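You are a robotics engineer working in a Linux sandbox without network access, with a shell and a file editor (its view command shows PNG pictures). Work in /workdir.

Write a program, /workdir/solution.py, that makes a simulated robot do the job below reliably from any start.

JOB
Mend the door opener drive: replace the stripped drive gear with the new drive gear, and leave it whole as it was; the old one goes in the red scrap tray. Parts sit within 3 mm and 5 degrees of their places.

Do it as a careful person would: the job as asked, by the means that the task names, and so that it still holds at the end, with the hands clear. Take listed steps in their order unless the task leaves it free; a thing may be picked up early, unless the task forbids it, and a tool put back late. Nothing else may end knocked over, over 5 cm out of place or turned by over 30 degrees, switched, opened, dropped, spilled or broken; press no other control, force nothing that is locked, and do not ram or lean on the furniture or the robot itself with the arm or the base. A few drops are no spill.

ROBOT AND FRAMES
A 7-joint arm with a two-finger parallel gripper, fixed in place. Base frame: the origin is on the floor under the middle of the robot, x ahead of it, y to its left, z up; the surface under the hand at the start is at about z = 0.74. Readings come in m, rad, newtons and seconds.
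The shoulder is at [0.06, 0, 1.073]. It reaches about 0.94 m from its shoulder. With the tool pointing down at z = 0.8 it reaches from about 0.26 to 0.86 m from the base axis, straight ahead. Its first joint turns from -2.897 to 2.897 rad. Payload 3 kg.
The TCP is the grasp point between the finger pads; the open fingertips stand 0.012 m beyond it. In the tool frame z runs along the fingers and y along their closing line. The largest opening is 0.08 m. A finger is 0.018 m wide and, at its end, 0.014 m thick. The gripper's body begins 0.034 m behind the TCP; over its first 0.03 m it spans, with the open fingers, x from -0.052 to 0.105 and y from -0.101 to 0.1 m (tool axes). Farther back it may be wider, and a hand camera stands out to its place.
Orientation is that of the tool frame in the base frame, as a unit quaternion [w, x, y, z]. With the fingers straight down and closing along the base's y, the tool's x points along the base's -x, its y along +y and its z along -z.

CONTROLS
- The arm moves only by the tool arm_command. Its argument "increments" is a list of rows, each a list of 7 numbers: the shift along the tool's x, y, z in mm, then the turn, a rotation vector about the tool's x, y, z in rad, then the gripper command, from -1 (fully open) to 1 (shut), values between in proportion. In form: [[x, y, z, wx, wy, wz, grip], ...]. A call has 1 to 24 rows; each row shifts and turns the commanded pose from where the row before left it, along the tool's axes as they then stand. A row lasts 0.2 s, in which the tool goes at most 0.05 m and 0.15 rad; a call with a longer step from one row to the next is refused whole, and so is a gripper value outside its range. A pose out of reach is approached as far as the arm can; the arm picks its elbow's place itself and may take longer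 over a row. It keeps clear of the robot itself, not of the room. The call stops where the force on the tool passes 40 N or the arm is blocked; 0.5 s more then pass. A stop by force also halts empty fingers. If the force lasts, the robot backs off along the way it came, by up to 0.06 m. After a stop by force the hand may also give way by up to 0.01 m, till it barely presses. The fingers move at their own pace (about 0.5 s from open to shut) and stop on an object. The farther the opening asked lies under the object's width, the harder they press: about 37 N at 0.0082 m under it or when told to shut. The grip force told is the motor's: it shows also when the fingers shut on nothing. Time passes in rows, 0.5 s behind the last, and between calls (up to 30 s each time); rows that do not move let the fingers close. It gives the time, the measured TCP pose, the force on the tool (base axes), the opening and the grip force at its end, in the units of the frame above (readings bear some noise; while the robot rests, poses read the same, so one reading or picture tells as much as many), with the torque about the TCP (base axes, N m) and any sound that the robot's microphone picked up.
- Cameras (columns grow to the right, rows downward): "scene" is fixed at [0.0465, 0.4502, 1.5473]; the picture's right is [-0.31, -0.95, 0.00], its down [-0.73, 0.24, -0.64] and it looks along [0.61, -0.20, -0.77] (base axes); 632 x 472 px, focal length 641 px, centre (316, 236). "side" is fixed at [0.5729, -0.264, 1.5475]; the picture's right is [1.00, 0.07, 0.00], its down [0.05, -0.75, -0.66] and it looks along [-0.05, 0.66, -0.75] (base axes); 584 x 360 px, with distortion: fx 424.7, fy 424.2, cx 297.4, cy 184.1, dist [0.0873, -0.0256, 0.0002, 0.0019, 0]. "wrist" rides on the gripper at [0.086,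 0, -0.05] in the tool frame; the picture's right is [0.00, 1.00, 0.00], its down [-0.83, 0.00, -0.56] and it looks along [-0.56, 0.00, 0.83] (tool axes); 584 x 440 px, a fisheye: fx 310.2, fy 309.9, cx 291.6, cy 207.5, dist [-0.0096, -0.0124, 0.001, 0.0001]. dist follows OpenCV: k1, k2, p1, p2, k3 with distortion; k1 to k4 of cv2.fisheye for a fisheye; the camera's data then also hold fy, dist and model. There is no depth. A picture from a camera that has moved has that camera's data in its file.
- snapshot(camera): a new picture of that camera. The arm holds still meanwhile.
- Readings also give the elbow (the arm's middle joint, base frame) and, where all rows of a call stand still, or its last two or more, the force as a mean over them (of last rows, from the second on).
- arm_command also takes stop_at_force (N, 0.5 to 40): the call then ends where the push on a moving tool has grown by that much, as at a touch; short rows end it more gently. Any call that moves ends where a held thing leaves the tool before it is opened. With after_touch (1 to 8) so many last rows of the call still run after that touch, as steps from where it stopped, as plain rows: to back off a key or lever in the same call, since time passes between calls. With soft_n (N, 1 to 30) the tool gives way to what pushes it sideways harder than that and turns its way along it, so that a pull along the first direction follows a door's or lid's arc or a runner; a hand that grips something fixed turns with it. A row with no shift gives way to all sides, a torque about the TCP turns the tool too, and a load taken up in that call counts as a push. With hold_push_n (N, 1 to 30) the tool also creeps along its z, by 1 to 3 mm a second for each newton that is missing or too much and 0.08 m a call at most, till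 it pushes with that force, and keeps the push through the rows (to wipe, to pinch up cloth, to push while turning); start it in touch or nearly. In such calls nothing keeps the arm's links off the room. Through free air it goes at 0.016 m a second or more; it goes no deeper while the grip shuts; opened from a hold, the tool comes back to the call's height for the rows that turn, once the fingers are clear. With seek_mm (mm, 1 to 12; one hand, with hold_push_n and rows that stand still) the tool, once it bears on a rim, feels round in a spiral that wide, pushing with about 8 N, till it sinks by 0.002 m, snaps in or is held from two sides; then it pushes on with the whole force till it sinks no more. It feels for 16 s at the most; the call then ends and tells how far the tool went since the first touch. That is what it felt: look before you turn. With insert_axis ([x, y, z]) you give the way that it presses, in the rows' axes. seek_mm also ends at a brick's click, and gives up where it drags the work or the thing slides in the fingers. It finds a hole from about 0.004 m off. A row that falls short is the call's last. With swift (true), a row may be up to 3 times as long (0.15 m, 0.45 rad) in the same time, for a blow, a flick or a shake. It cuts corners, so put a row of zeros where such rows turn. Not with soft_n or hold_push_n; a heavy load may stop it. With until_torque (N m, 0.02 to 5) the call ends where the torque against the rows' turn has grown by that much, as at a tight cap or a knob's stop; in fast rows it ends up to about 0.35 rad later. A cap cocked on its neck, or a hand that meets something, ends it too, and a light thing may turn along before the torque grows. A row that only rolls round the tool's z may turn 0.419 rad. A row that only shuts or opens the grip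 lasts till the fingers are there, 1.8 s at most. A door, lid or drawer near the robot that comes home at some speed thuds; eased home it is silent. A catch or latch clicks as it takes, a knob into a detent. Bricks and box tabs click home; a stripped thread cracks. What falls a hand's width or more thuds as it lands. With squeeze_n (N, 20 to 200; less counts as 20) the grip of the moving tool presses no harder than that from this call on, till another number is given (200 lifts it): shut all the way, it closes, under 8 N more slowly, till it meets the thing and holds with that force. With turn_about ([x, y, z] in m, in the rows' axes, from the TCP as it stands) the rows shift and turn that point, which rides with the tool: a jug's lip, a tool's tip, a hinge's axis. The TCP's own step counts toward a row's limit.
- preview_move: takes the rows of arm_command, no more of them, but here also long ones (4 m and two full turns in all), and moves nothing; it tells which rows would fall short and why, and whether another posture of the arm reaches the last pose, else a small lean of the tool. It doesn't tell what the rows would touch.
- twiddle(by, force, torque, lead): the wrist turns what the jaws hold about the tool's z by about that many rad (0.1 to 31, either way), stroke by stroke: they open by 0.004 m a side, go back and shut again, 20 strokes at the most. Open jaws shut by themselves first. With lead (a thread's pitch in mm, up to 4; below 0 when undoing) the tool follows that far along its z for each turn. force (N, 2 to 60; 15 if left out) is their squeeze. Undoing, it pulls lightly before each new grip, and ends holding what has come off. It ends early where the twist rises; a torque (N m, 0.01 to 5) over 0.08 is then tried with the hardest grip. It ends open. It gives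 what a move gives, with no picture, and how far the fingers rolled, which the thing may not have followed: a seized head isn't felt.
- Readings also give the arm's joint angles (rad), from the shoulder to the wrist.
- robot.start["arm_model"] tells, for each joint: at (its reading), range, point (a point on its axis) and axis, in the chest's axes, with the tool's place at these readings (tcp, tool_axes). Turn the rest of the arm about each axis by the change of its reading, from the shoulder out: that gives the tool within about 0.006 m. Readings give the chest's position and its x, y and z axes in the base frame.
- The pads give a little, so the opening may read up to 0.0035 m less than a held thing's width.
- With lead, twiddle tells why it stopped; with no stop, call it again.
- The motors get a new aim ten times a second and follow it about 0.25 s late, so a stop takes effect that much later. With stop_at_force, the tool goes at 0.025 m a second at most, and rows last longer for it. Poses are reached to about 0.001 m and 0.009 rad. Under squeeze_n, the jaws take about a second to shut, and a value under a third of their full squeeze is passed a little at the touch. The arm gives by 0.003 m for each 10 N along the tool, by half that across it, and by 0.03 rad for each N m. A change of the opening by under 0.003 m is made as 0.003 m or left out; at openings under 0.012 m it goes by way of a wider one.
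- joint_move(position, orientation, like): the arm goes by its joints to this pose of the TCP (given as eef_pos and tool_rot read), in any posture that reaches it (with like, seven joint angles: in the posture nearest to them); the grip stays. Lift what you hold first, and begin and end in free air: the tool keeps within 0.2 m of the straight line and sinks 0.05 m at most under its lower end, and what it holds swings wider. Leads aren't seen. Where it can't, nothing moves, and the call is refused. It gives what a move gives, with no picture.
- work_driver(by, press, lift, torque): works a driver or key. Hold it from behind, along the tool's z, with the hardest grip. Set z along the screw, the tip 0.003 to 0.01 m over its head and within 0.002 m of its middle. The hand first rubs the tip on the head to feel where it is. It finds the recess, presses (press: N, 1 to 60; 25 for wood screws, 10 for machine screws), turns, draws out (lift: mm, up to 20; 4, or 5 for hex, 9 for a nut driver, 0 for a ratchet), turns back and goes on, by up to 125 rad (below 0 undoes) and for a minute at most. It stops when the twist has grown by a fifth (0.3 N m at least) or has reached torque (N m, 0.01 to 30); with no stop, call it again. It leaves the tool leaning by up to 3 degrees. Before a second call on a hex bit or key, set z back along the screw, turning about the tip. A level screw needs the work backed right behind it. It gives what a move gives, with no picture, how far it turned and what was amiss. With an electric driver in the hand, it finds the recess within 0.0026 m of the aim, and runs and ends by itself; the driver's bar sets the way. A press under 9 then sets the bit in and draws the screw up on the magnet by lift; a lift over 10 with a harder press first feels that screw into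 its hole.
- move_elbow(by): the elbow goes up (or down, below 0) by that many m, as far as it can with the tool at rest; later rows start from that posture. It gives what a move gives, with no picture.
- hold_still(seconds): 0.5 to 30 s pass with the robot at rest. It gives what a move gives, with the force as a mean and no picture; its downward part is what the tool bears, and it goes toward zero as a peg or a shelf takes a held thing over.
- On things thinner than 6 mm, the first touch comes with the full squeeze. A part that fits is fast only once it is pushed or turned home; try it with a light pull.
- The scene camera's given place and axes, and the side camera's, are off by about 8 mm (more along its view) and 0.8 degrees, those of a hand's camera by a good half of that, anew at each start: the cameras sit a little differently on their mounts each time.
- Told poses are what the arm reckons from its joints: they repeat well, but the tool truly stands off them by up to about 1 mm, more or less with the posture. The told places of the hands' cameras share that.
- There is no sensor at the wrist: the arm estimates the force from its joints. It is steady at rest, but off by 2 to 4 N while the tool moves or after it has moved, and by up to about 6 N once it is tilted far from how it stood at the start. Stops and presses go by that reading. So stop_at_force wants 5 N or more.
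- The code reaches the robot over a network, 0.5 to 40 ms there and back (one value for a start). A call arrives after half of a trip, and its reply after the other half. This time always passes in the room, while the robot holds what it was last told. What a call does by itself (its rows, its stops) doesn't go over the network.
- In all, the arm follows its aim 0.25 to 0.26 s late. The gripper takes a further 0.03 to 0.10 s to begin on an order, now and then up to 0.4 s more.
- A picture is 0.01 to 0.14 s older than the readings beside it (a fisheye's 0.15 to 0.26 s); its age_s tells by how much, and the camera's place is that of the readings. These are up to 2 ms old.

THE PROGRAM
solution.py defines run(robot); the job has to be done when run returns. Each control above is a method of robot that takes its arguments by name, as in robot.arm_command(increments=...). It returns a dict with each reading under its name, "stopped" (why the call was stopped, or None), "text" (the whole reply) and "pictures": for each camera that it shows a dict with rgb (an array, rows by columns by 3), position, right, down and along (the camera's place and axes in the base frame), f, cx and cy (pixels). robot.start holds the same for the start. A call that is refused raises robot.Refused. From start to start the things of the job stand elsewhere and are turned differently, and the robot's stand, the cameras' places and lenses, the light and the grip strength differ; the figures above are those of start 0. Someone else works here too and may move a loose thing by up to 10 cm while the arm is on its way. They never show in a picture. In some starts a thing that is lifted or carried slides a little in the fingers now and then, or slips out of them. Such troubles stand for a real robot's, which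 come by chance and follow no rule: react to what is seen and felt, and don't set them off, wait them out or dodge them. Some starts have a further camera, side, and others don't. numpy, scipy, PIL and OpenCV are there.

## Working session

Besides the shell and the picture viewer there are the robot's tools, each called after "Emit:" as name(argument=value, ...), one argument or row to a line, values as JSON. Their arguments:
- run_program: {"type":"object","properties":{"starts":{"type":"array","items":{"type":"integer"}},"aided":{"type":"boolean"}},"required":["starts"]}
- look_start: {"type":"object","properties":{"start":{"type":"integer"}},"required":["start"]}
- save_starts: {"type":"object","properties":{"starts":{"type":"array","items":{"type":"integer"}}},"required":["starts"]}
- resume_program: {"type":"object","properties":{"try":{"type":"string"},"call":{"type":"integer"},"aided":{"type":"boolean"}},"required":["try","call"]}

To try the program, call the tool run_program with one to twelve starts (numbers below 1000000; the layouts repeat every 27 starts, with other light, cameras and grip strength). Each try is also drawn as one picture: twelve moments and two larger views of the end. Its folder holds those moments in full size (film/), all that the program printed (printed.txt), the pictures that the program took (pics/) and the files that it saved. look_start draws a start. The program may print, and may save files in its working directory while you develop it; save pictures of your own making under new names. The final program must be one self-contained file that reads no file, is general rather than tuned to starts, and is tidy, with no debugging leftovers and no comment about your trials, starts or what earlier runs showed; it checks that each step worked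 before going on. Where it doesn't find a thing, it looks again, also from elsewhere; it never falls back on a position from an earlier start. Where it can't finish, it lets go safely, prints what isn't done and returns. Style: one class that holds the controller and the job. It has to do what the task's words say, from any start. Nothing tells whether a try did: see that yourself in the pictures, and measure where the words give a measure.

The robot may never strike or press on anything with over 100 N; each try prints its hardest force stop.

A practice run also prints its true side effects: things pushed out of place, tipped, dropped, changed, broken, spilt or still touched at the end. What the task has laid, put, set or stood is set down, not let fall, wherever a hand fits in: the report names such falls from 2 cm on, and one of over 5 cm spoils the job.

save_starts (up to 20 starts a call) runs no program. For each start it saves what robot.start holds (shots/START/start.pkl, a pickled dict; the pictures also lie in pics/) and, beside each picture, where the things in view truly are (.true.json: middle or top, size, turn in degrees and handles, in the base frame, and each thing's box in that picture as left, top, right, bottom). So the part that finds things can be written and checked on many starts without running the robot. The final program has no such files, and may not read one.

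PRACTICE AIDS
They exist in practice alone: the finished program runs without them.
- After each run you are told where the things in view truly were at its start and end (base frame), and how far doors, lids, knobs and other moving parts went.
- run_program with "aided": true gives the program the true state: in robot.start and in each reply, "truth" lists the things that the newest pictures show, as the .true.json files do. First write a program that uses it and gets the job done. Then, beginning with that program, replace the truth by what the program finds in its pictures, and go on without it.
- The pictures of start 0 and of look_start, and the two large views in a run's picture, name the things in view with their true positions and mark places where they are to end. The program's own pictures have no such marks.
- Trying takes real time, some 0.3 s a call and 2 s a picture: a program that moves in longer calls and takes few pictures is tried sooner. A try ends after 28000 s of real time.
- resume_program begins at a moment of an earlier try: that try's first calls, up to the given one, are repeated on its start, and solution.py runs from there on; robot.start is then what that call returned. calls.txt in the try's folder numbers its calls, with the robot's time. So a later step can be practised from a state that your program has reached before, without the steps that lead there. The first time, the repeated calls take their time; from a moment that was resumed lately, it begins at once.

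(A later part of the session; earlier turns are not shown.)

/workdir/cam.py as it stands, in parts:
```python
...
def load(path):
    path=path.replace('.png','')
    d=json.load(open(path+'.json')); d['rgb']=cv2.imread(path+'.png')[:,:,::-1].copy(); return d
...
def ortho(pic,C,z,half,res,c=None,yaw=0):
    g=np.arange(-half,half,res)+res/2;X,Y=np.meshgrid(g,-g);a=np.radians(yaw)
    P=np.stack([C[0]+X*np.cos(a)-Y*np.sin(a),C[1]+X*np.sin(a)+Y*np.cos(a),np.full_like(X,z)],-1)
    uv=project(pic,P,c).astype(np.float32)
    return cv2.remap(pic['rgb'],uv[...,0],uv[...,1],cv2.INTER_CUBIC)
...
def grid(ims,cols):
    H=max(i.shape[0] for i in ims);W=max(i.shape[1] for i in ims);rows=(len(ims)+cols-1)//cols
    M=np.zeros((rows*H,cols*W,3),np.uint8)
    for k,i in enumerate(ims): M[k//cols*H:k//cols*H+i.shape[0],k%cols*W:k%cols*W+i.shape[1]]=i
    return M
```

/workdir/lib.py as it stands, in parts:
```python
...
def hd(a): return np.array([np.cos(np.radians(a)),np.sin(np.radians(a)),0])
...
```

View /workdir/v/a.png

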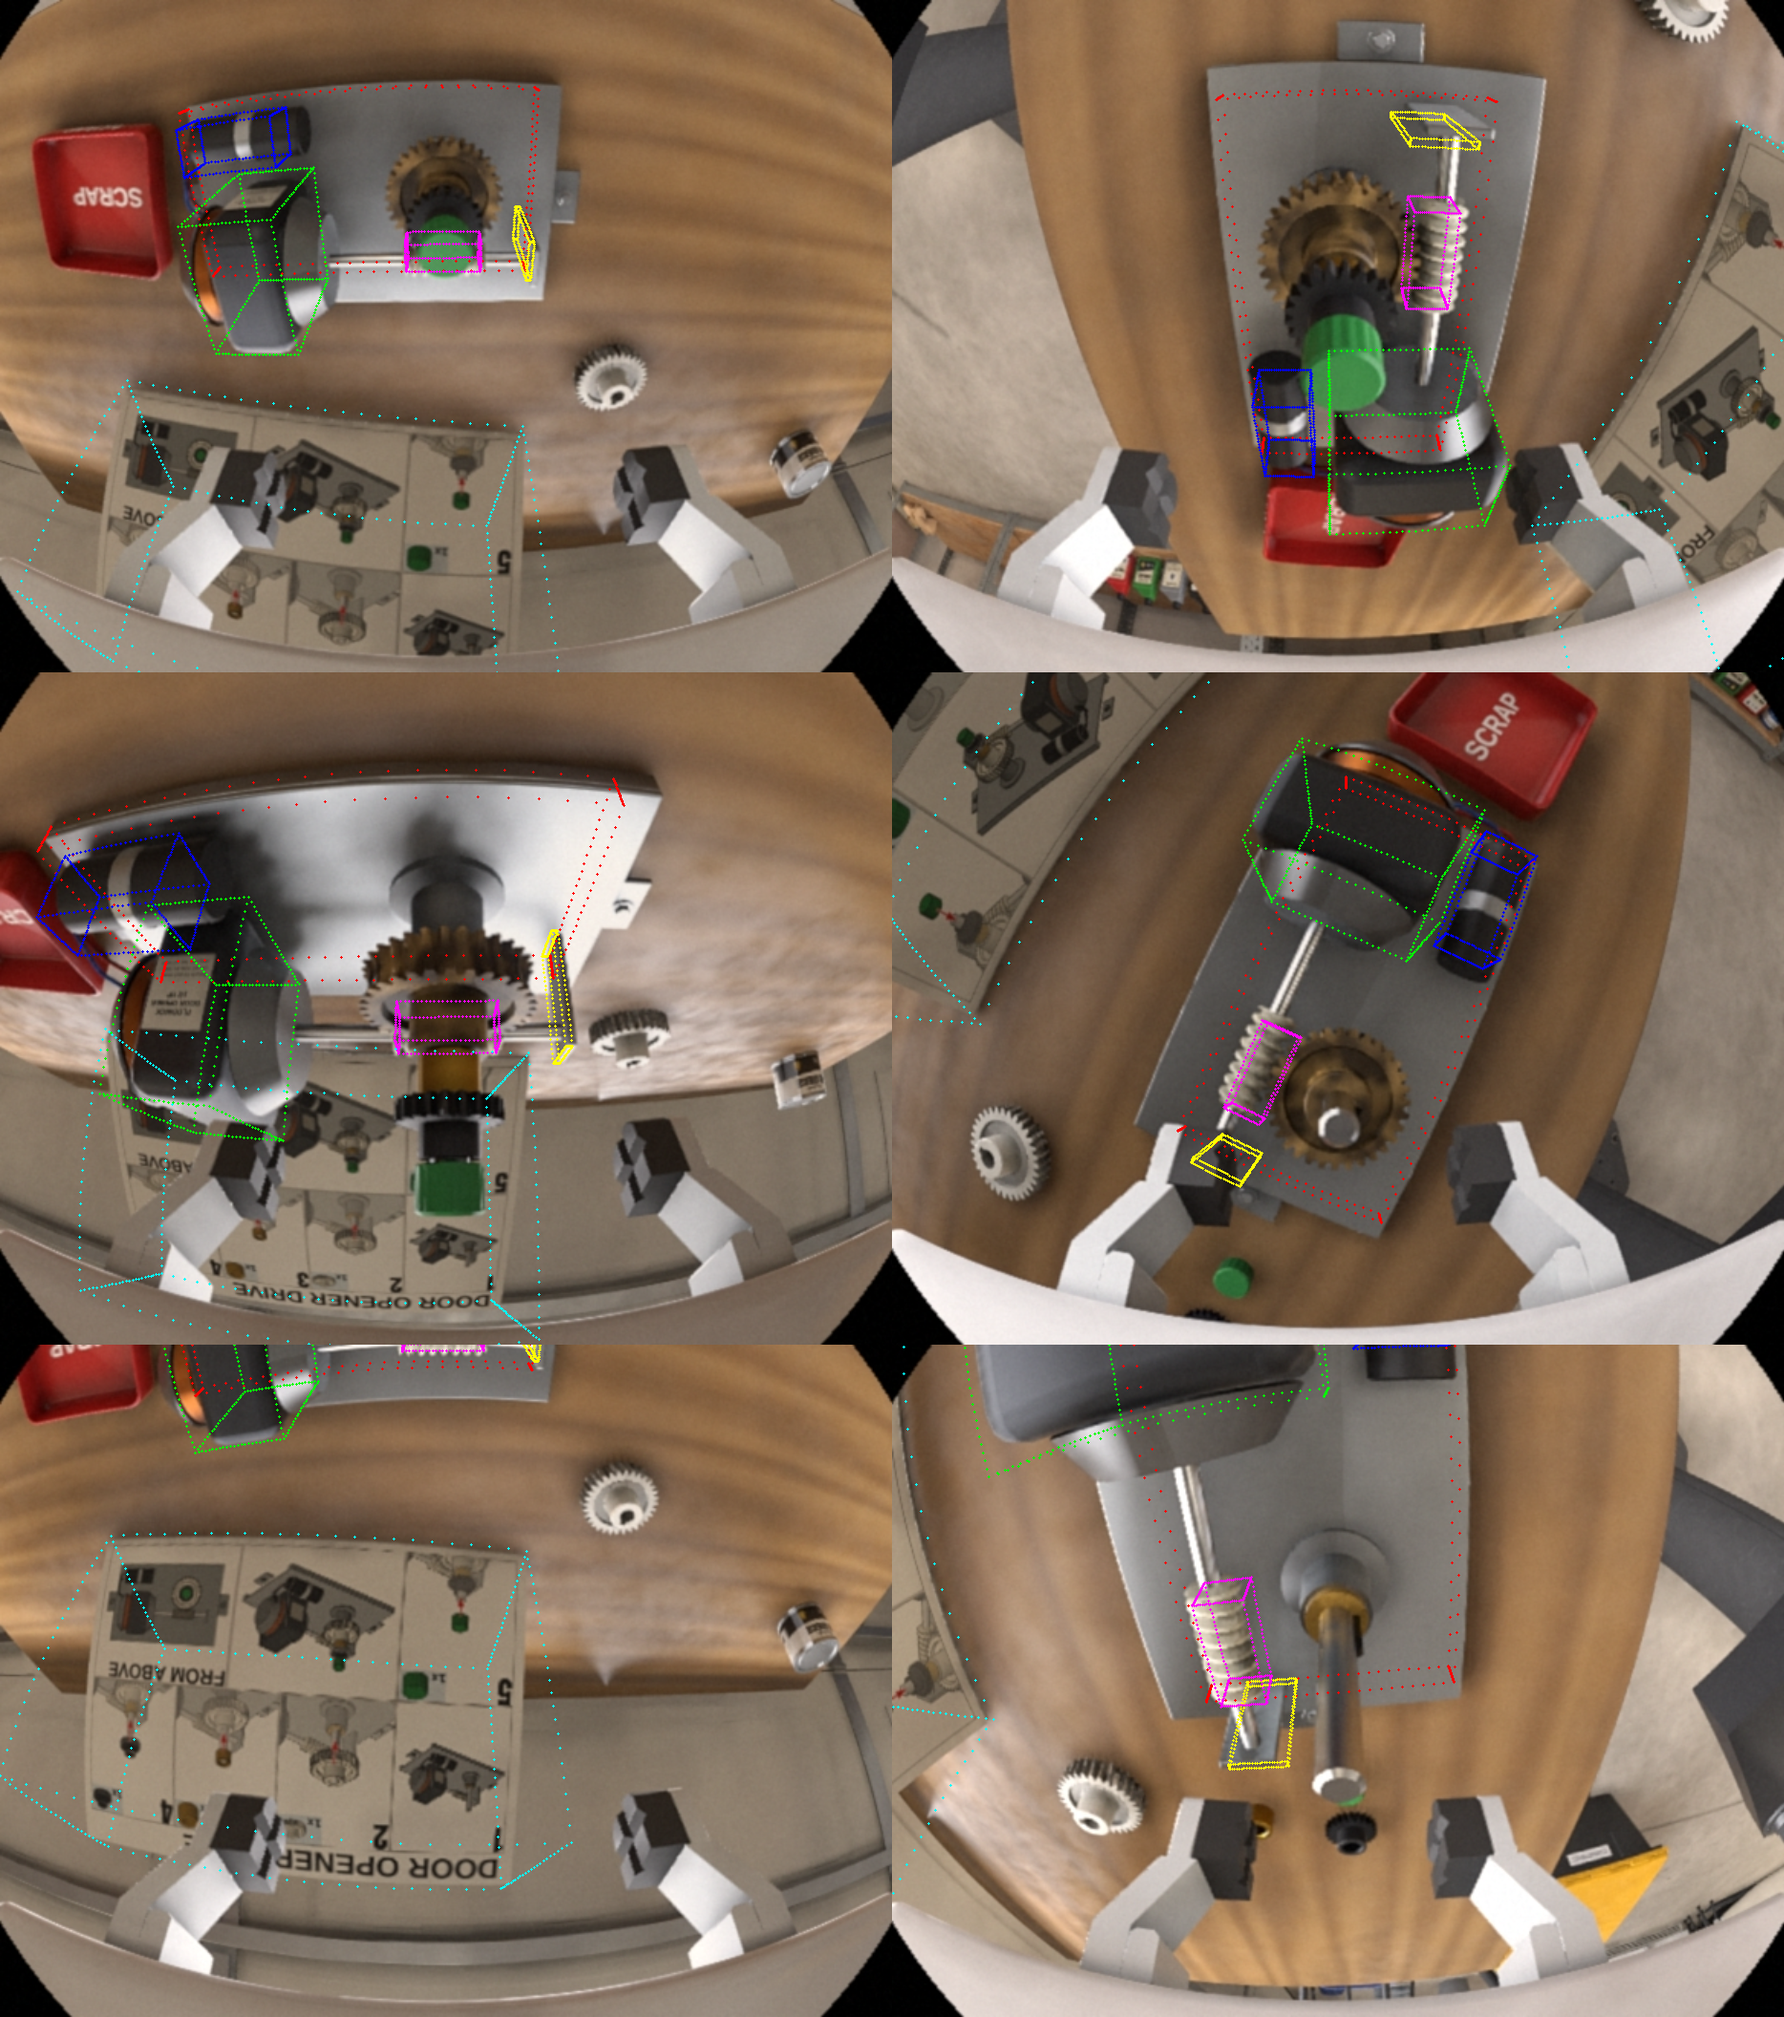

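```bash
cd /workdir; cat > t4.py <<'E'
from edge import *
ims=[]
for s in [0,1,3,5,7,9,10,11,13,18,22,29]:
    p=load(f'shots/{s}/pics/000_wrist');f=np.log(cv2.GaussianBlur(p['rgb'].astype(np.float32),(0,0),1)+8)
    w=f[...,0]-f[...,2]; rg=f[...,0]-f[...,1]
    ims.append(cv2.applyColorMap(np.clip((w+.2)/1.5*255,0,255).astype(np.uint8),cv2.COLORMAP_TURBO))
cv2.imwrite('v/a.png',grid(ims,3))
E
python3 t4.py
```

```text
(no output)
```

View /workdir/v/a.png

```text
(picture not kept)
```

```bash
cd /workdir; ls . runs; python3 - <<'E'
from cam import *
# table edges and leaflet in the drive's frame, from start pictures
ims=[]
for s in range(27):
    th={}
    for f in glob.glob(f'shots/{s}/pics/*.true.json'):
        for t in json.load(open(f))['things']: th[t['name']]=t
    S=np.array(th['retainer cap']['centre']);yaw=th['retainer cap']['yaw'];u=hd(yaw);n=hd(yaw+90)
    g=np.array(th['new drive gear']['centre'])-S;t=np.array(th['red scrap tray']['top'])-S
    print(s,'gear',round(g@u,3),round(g@n,3),'tray',round(t@u,3),round(t@n,3),th['red scrap tray']['yaw']-yaw,'shaft',round(S@u,3),round(S@n,3))
    im=ortho(load(f'shots/{s}/pics/000_scene'),S+.05*n,.74,.55,.004,yaw=yaw)[40:-60,:,::-1].copy();cv2.putText(im,str(s),(3,15),0,.5,(0,255,255));ims.append(im)
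cv2.imwrite('v/a.png',grid(ims,5))
E
```

```text
.:
__pycache__
c0.npy
cam.py
edge.py
kin.py
lib.py
montage.py
pics
runs
shots
solution.py
start0
t1.py
t2.py
t3.py
t4.py
v

runs:
003_start0
004_start0
005_start0
006_start0
0 gear -0.148 0.184 tray 0.274 -0.001 -9.0 shaft 0.12 0.58
1 gear -0.238 0.09 tray 0.336 -0.052 22.0 shaft 0.02 0.73
2 gear -0.246 0.102 tray 0.311 -0.044 -6.0 shaft 0.07 0.63
3 gear -0.194 -0.059 tray 0.263 -0.085 3.0 shaft 0.17 0.78
4 gear -0.045 -0.106 tray 0.288 -0.09 10.0 shaft 0.02 0.68
5 gear -0.208 -0.013 tray 0.293 -0.071 -28.0 shaft 0.07 0.581
6 gear -0.174 -0.016 tray 0.297 -0.013 5.0 shaft 0.12 0.73
7 gear -0.17 0.065 tray 0.296 -0.064 7.0 shaft 0.02 0.68
8 gear -0.122 -0.055 tray 0.33 -0.03 7.0 shaft 0.12 0.68
9 gear -0.209 0.071 tray 0.321 -0.066 30.0 shaft 0.12 0.58
10 gear -0.065 -0.112 tray 0.267 -0.059 13.0 shaft 0.07 0.68
11 gear -0.01 -0.107 tray 0.255 -0.102 -1.0 shaft 0.12 0.68
12 gear -0.18 0.138 tray 0.279 -0.067 -2.0 shaft 0.02 0.68
13 gear -0.177 0.04 tray 0.337 -0.065 -27.0 shaft 0.12 0.73
14 gear -0.149 -0.052 tray 0.275 0.057 3.0 shaft 0.12 0.68
15 gear -0.21 -0.059 tray 0.308 0.023 -7.0 shaft 0.02 0.73
16 gear -0.192 0.017 tray 0.318 -0.052 0.0 shaft 0.07 0.73
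17 gear -0.203 -0.03 tray 0.262 -0.066 -23.0 shaft 0.021 0.63
18 gear -0.2 -0.088 tray 0.327 -0.056 -30.0 shaft 0.02 0.58
19 gear -0.302 -0.04 tray 0.297 -0.072 38.0 shaft 0.07 0.73
20 gear -0.207 0.097 tray 0.317 -0.064 -31.0 shaft 0.12 0.68
21 gear -0.23 0.202 tray 0.337 -0.025 9.0 shaft 0.021 0.63
22 gear -0.154 -0.092 tray 0.288 0.008 2.0 shaft 0.02 0.68
23 gear -0.098 0.146 tray 0.293 0.043 35.0 shaft 0.07 0.63
24 gear -0.131 -0.042 tray 0.282 -0.013 -19.0 shaft 0.12 0.68
25 gear -0.151 0.047 tray 0.342 0.042 -2.0 shaft -0.03 0.58
26 gear -0.216 0.168 tray 0.33 -0.014 15.0 shaft 0.07 0.63
```

View /workdir/v/a.png

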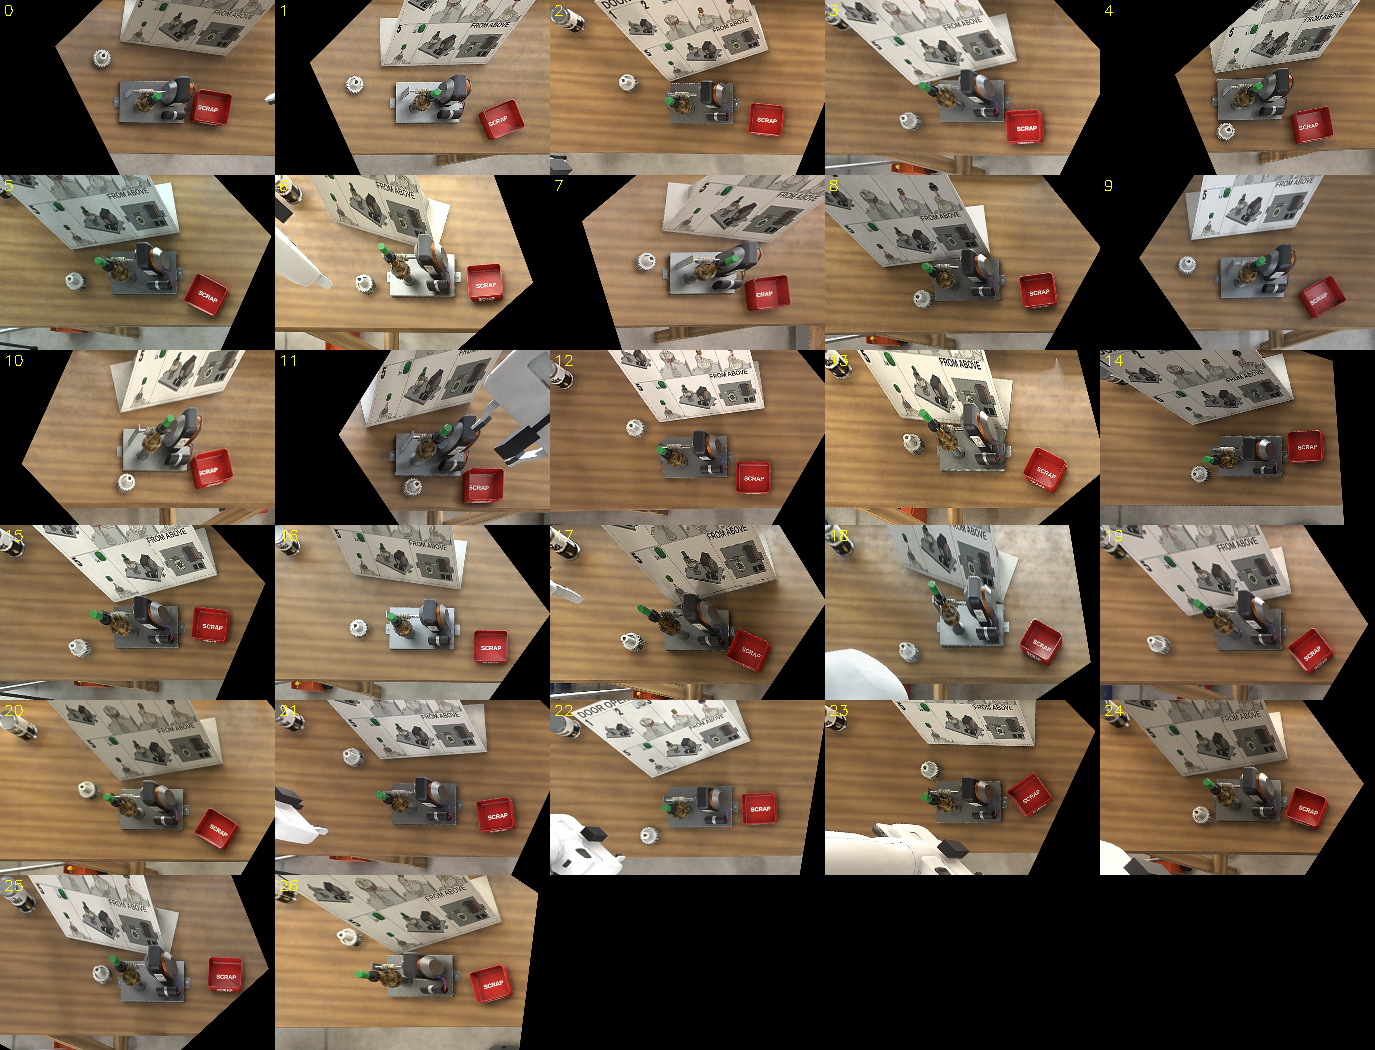

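```bash
cd /workdir; cat > aided.py <<'E'
import numpy as np, pickle, sys
from scipy.spatial.transform import Rotation as Rot
UP=np.array([0,0,1.])
def hd(a): return np.array([np.cos(np.radians(a)),np.sin(np.radians(a)),0])
def wrap(a,lo=-180): return (a-lo)%360+lo
def att(H,tilt=0): return Rot.from_euler('ZY',[H,tilt],degrees=True).as_matrix()@np.diag([-1.,1,-1])
def azi(p): return np.degrees(np.arctan2(p[1],p[0]-.06))
def box(x,y,z,s=.02):
    g=[np.linspace(a,b,max(2,int(np.ceil((b-a)/s))+1)) for a,b in (x,y,z)]
    return np.stack(np.meshgrid(*g),-1).reshape(-1,3)
HAND=np.vstack([box((-.022,.022),(-.102,.102),(-.06,-.034)),box((-.033,.033),(-.102,.102),(-.125,-.07)),box((-.053,-.03),(-.025,.025),(-.1,-.055)),box((.068,.106),(-.016,.016),(-.075,-.034)),box((-.009,.009),(-.036,.036),(-.034,0)),box((-.06,.06),(-.06,.06),(-.25,-.13),.04)])
class Job:
    def __init__(s,robot):
        s.robot=robot;s.state=robot.start;s.jaw=-1.;s.log=[];s.T={}
        s.aim=s.p;s.aimR=s.R;s.note(robot.start)
    @property
    def p(s): return np.array(s.state['eef_pos'])
    @property
    def R(s): return Rot.from_quat(np.roll(s.state['tool_rot'],-1)).as_matrix()
    def note(s,r):
        for t in r.get('truth',[]): s.T[t['name']]=t
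    def send(s,poses,**k):
        for i in range(0,len(poses),24):
            rows=[];p,R=s.aim,s.aimR
            for q,Q in poses[i:i+24]:
                rows.append([*map(float,R.T@(q-p)*1000),*map(float,Rot.from_matrix(R.T@Q).as_rotvec()),s.jaw]);p,R=q,Q
            s.state=s.robot.arm_command(increments=rows,**k)
            if s.state['stopped']:
                d=p-s.aim
                if 'row\'s line' in s.state['stopped'] and np.linalg.norm(d)>1e-4:
                    d/=np.linalg.norm(d);s.aim=s.aim+d*((s.p-s.aim)@d)
                else: s.aim,s.aimR=s.p,s.R;print('   STOP',s.state['stopped'])
                return False
            s.aim,s.aimR=p,R
            extra=[l for l in s.state['text'].split('\n') if l.split(':')[0] not in('clock','eef_pos','tool_rot','force','torque','opening','grip_force','joint angles','elbow','chest position','chest axes',"joints allow a turn about the tool's z of")]
            if extra: print('   TEXT',extra)
        return True
    def angles(s):
        R=s.aimR;return np.degrees(np.arctan2(-R[0,1],R[1,1])),np.degrees(np.arctan2(R[2,0],-R[2,2]))
    def move(s,p,H=None,tilt=None,step=.03,rest=1,**k):
        H0,t0=s.angles();p=np.array(p,float);p0=s.aim
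        H0=azi(p0)+wrap(H0-azi(p0),-150)
        H=H0 if H is None else azi(p)+wrap(H-azi(p),-150);tilt=t0 if tilt is None else tilt
        n=int(max(1,np.ceil(np.linalg.norm(p-p0)/step),np.ceil(np.hypot(H-H0,tilt-t0)/7)))
        f=np.arange(1,n+1)/n if n<3 or step<.01 else np.r_[.5,np.arange(1.5,n),n]/n
        return s.send([(p0+(p-p0)*a,att(H0+(H-H0)*a,t0+(tilt-t0)*a)) for a in np.r_[f,[1]*rest]],**k)
    def settle(s,p,H,tilt):
        R=att(H,tilt)
        for _ in range(4):
            e=p-s.p;r=Rot.from_matrix(R@s.R.T)
            if np.linalg.norm(e)<.0004 and r.magnitude()<.007: break
            s.send([(s.aim+e*.8,Rot.from_rotvec(r.as_rotvec()*.6).as_matrix()@s.aimR)]*2)
        s.aim,s.aimR=np.array(p),R
        print('   settle',_,np.round((s.p-p)*1000,2),np.round(np.degrees(Rot.from_matrix(s.R@R.T).as_rotvec()),2))
    def travel(s,p,H,tilt=0):
        z=max(.93,p[2])
        if s.aim[2]<.925: s.move([*s.aim[:2],.93],rest=0)
        H0,t0=s.angles()
        if wrap(H0-azi(s.aim),-150)*wrap(H-azi(p),-150)<0 and t0>20 and tilt>20:
            mid=[.06,0,0]+.55*hd((azi(s.aim)+azi(p))/2)+z*UP;s.move(mid,azi(mid),0,rest=0)
        s.move([*p[:2],z],H,tilt)
        if z>p[2]: s.move(p,H,tilt)
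        if np.linalg.norm(s.p-p)>.003: print('   SHORT',s.p-p,s.state['joint angles'])
    def jaws(s,w,**k):
        s.jaw=float(1-w/.04);s.send([(s.aim,s.aimR)],**k)
    def snap(s,tag):
        r=s.robot.snapshot(camera='wrist');s.note(r)
        s.log.append(dict(tag=tag,pic=r['pictures']['wrist'],p=s.p,R=s.R,opening=s.state['opening'],truth=r.get('truth'),keys=[k for k in r]))
    def tell(s,tag,name):
        s.snap(tag+':'+name);t=s.T[name];c=np.array(t['centre'])
        print(tag,name,'t',s.state['clock'],c,'yaw',t['yaw'],'tilt',t['tilt'],'in tool',np.round(s.R.T@(c-s.p)*1000,1),'o',s.state['opening'],'F',s.state['force'],'seen',any(x['name']==name for x in s.log[-1]['truth']))
    def columns(s,without=''):
        B=lambda O,yaw,u,n,z:np.array([*O[:2],0])+box(u,n,(z,z),.01)@np.array([hd(yaw),hd(yaw+90),UP])
        y=s.n-90;C=[B(s.S,y,(-.09,.2),(-.057,.093),.755),B(s.S,y,(.07,.162),(-.005,.088),.848),B(s.S,y,(.085,.18),(-.05,0),.79),B(s.S,y,(-.058,.07),(.028,.056),.814),B(s.S,y,(-.01,.01),(-.01,.01),.878),B(s.S,y,(-.03,.03),(-.03,.03),.823)]
        for k,t in s.T.items():
            if k==without or 'centre' not in t or np.linalg.norm((t['centre']-s.S)[:2])<.02 or t['foot_top_z'][0]>.76: continue
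            w=np.array(t['size'])/2
            Q=B(t['centre'],t['yaw'],(-w[0],w[0]),(-w[1],w[1]),t['foot_top_z'][1])
            if k=='leaflet': Q[:,2]=.74+((Q-t['centre'])@hd(t['yaw']+90)+w[1])*1.37
            C.append(Q)
        return np.vstack(C)
    def room(s,p,H,tilt,C):
        P=p+HAND@att(H,tilt).T;C=C[np.linalg.norm(C[:,:2]-p[:2],axis=1)<.3]
        if not len(C): return 1
        d=P[:,None]-C[None];d[...,2]=np.maximum(d[...,2],0);return np.sqrt((d**2).sum(2).min())
    def tcp(s,name,foot,H,tilt):
        return np.array(foot)+UP*GRIP[name]+(hd(H)*.004 if tilt else 0)
    def pick(s,name,H,tilt,foot=None):
        for k in range(3):
            f=foot if foot is not None else np.array([*s.T[name]['centre'][:2],.74])
            p=s.tcp(name,f,H,tilt);look=p+UP*.05
            if foot is not None: look[2]=max(look[2],.9)
            s.travel(look,H,tilt);s.jaws(.044 if foot is None or not tilt else .038);s.tell('look',name)
            if foot is not None or np.linalg.norm(s.T[name]['centre'][:2]-f[:2])<.002: break
            print('   MOVED',name)
        s.settle(look,H,tilt);s.move(p,H,tilt,step=.005,stop_at_force=8)
        if name=='retainer cap' and foot is not None: s.snap('cal')
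        s.jaws(0,squeeze_n=60);s.tell('gripped',name)
        s.move(p+UP*.02,H,tilt,step=.002)
        s.move([*p[:2],max(p[2]+.05,.89+GRIP[name] if foot is not None else 0)],H,tilt,step=.008);s.tell('lifted',name)
    def put(s,name,foot,H,tilt):
        p=s.tcp(name,foot,H,tilt);s.travel(p+UP*.03,H,tilt);s.tell('carried',name)
        s.move(p-UP*.006,H,tilt,step=.003,stop_at_force=6,rest=0);print('   touch',np.round((s.p-p)*1000,1))
        s.jaws(.044);s.move(p+UP*.05,H,tilt,step=.015);s.tell('put',name)
    def mount(s,name,z,H,tilt):
        p=s.tcp(name,[*s.S[:2],z],H,tilt);top=s.tcp(name,[*s.S[:2],.878],H,tilt)
        s.travel(top+UP*.012,H,tilt);s.tell('over',name)
        off=(s.T[name]['centre']-s.p-(s.S-top))*[1,1,0]
        if np.linalg.norm(off)>.0012: print('   OFF',off);p=p-off;top=top-off
        s.move(top,H,tilt);s.settle(top,H,tilt)
        s.move(p-UP*.004,H,tilt,step=.003,stop_at_force=7,rest=0);print('   seat',np.round((s.p-p)*1000,1),s.state['force'])
        if name=='retainer cap':
            for k in range(3):
                s.move(s.aim-UP*.003,H,tilt,step=.0015);print('   press',np.round((s.p-p)*1000,1),s.state['force'],s.state['text'].split('\n')[-1])
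            s.move([*s.aim[:2],s.p[2]],H,tilt)
        s.tell('seated',name);s.jaws(.038);s.move([*p[:2],.92],H,tilt,step=.01);s.tell('left',name)
    def work(s):
        t=s.T['retainer cap'];s.S=S=np.array([*t['centre'][:2],0]);s.n=n=t['yaw']+90;u=hd(n-90);N=hd(n)
        for du in (-.27,.03,.3):
            p=S+u*du-N*.06+UP*1.07;r=np.hypot(p[0]-.06,p[1])
            if r>.56: p-=hd(azi(p))*(r-.56)
            s.travel(p,n,15);s.snap('over')
        s.travel(S+UP*.92,n-60);s.snap('cal');s.travel(S+UP*.92,n+115);s.snap('cal')
        s.travel(S+UP*.94,n+115,40);s.snap('cal');s.move(S+UP*.89,n+115,40);s.snap('cal')
        s.travel(S+UP*.93,n);s.snap('cal')
        spots={}
        def spot(name,r):
            C=s.columns(name);best=None
            for du in np.arange(-.14,-.45,-.02):
                for dn in np.arange(-.1,.06,.02):
                    p=S+u*du+N*dn+UP*.753;D=C[C[:,2]>.74]
                    d=np.linalg.norm(D[:,:2]-p[:2],axis=1).min()
                    if d>r and s.room(p,n,0,C)>.02: return p*[1,1,0]+UP*.74
        for name,z in (('retainer cap',.861),('limit gear',.839),('shaft collar',.823)):
            s.pick(name,n,0,S+UP*z);s.put(name,spot(name,.06),n,0)
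        old='stripped drive gear';new='new drive gear'
        s.pick(old,n+115,40,S+UP*.79)
        for k in range(3):
            T=np.array(s.T['red scrap tray']['top']);C=s.columns('scrap tray')
            opts=[(s.room(s.tcp(old,T,H,40),H,40,C),H) for H in azi(T)+np.array([100,115,130,145,-100,-115,-130,-140])]
            print([(round(a,3),round(b-azi(T))) for a,b in opts]);H=max(opts,key=lambda o:min(o[0],.03)-1e-5*abs(o[1]-azi(T)-120))[1]
            s.travel(s.tcp(old,T,H,40)+UP*.12,H,40);s.tell('tray',old)
            if np.linalg.norm(s.T['red scrap tray']['top']-T)<.004: break
            print('   MOVED tray')
        s.put(old,T,H,40)
        G=np.array([*s.T[new]['centre'][:2],.74]);s.travel(G+UP*.2-hd(azi(G))*.03,azi(G));s.tell('find',new)
        G=np.array([*s.T[new]['centre'][:2],.74]);C=s.columns(new)
        stage=spot(new,.085);Hs=azi(stage)+115;turn=wrap(Hs+65-s.T[new]['yaw'])
        opts=[(min(s.room(s.tcp(new,G,H,0),H,0,C),.03)+min(s.room(s.tcp(new,stage,H+tn,0),H+tn,0,C),.03)-1e-5*abs(H+tn/2-azi(G)-45),H,tn) for H in azi(G)+np.arange(-100,190,10) for tn in (turn,turn-360,turn+360) if -100<H+tn-azi(stage)<190]
        _,H,tn=max(opts);print('turn',_,H-azi(G),tn)
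        s.pick(new,H,0);s.put(new,stage,H+tn,0)
        s.pick(new,s.T[new]['yaw']-65,40);s.mount(new,.79,n+115,40)
        for name,z in (('shaft collar',.823),('limit gear',.839),('retainer cap',.861)):
            s.pick(name,n,0);s.mount(name,z,n,0)
        s.move(S+UP*1.0,n,0)
GRIP={'retainer cap':.0135,'limit gear':.0215,'shaft collar':.017,'stripped drive gear':.0325,'new drive gear':.0325}
def run(robot):
    j=Job(robot)
    try: j.work()
    finally: pickle.dump(j.log,open('log.pkl','wb'))
E
cp aided.py solution.py
```

```text
(no output)
```

Emit:
run_program(
  starts=[0],
  aided=true,
)

```text
start 0: the program ran to its end; ended at 340 s after 255 calls; force stops 0; side effects: none; picture: runs/007_start0/film.png
truly, at the start (base frame, m): new drive gear middle [0.52, 0.56, 0.756], turned 30.0 degrees; shaft collar middle [0.495, 0.325, 0.831], turned -45.0 degrees; limit gear middle [0.495, 0.325, 0.849], turned -45.0 degrees; retainer cap middle [0.495, 0.325, 0.869], turned -45.0 degrees; stripped drive gear middle [0.495, 0.325, 0.806], turned -135.0 degrees; red scrap tray top [0.688, 0.13, 0.744], turned -54.0 degrees
truly, at the end (base frame, m): new drive gear middle [0.495, 0.325, 0.806], turned -135.0 degrees; limit gear middle [0.495, 0.325, 0.849], turned -45.0 degrees; retainer cap middle [0.495, 0.326, 0.87], turned -45.0 degrees; stripped drive gear middle [0.689, 0.13, 0.76], turned -23.0 degrees; red scrap tray top [0.688, 0.13, 0.744], turned -54.0 degrees; scrap tray middle [0.688, 0.13, 0.754], turned -54.0 degrees; leaflet middle [0.827, 0.455, 0.873], turned -52.0 degrees
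4.9 [0.495 0.325 0.831] yaw -45.0 tilt 0 in tool [-0.3  0.1 89.2] o 0.0377 F [0.2, -0.3, 0.1] seen True
   TEXT ['mean force: [0.01, -0.8, 0.76]']
look limit gear t 280.5 [0.353 0.439 0.75 ] yaw -45.0 tilt 0 in tool [-0.  -0.6 61.7] o 0.0437 F [0.0, -0.8, 0.8] seen True
   settle 0 [-0.2  0.2  0.2] [0.17 0.19 0.13]
   TEXT ['mean force: [0.37, -0.5, 1.24]']
gripped limit gear t 284.8 [0.353 0.439 0.75 ] yaw -45.0 tilt 0 in tool [ 0.3 -0.1 12.4] o 0.0202 F [0.3, -0.5, 1.3] seen True
lifted limit gear t 289.3 [0.353 0.439 0.8  ] yaw -45.0 tilt 0 in tool [-0.1  0.2 12.3] o 0.0202 F [-1.0, -0.1, 0.0] seen True
over limit gear t 294.0 [0.496 0.325 0.899] yaw -45.0 tilt 0 in tool [-0.5 -0.3 12.8] o 0.0202 F [-0.2, -1.1, 0.6] seen True
   settle 0 [-0.3 -0.1 -0.1] [0.17 0.19 0.13]
   seat [0.4 0.2 0.6] [0.6, 0.2, 0.6]
seated limit gear t 298.6 [0.495 0.326 0.849] yaw -45.0 tilt 0 in tool [-0.3  0.8 12.1] o 0.0202 F [0.6, 0.2, 0.6] seen True
   TEXT ['mean force: [0.6, 0.29, 0.67]']
left limit gear t 301.6 [0.495 0.325 0.849] yaw -45.0 tilt 0 in tool [ 0.3 -0.  71.3] o 0.0381 F [-0.3, -0.6, 1.0] seen True
   TEXT ['mean force: [0.14, -0.29, 0.16]']
look retainer cap t 307.2 [0.326 0.354 0.748] yaw -45.0 tilt 0 in tool [-0.   0.  55.9] o 0.0441 F [0.2, -0.4, 0.1] seen True
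   settle 3 [0.1 0.8 0.4] [0.17 0.19 0.13]
   TEXT ['mean force: [0.56, 0.44, 1.58]']
gripped retainer cap t 314.9 [0.326 0.354 0.749] yaw -45.0 tilt 0 in tool [ 0.1 -0.   5.1] o 0.0218 F [0.7, 0.4, 1.6] seen True
lifted retainer cap t 319.3 [0.326 0.354 0.798] yaw -45.0 tilt 0 in tool [ 0.6 -0.4  5.5] o 0.0218 F [-1.0, -0.5, 0.9] seen True
over retainer cap t 324.0 [0.495 0.325 0.898] yaw -45.0 tilt 0 in tool [ 0.3 -0.3  5.1] o 0.0218 F [-0.7, 0.2, 0.5] seen True
   settle 3 [-0.7 -0.1  0. ] [ 0.36  0.03 -0.33]
   seat [0.  0.7 1.2] [0.3, -1.0, 1.6]
   press [0.4 0.8 1.1] [-1.0, -2.2, 7.5] chest axes: [[1.0, 0.0, 0.0001], [0.0, 1.0, 0.0001], [-0.0001, -0.0001, 1.0]]
   press [0.5 0.8 1. ] [-3.6, -4.1, 14.3] chest axes: [[1.0, 0.0, 0.0003], [0.0, 1.0, 0.0002], [-0.0003, -0.0002, 1.0]]
   press [0.5 0.7 0.9] [-5.7, -5.7, 20.9] chest axes: [[1.0, 0.0, 0.0005], [0.0, 1.0, 0.0003], [-0.0005, -0.0003, 1.0]]
seated retainer cap t 335.4 [0.495 0.325 0.87 ] yaw -45.0 tilt 0 in tool [ 0.7 -0.3  5.7] o 0.0218 F [0.2, -0.6, 1.0] seen True
   TEXT ['mean force: [0.01, -0.86, 0.56]']
left retainer cap t 338.2 [0.495 0.326 0.87 ] yaw -45.0 tilt 0 in tool [-0.3 -0.  49.9] o 0.0379 F [-0.2, -0.6, 0.5] seen True
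```

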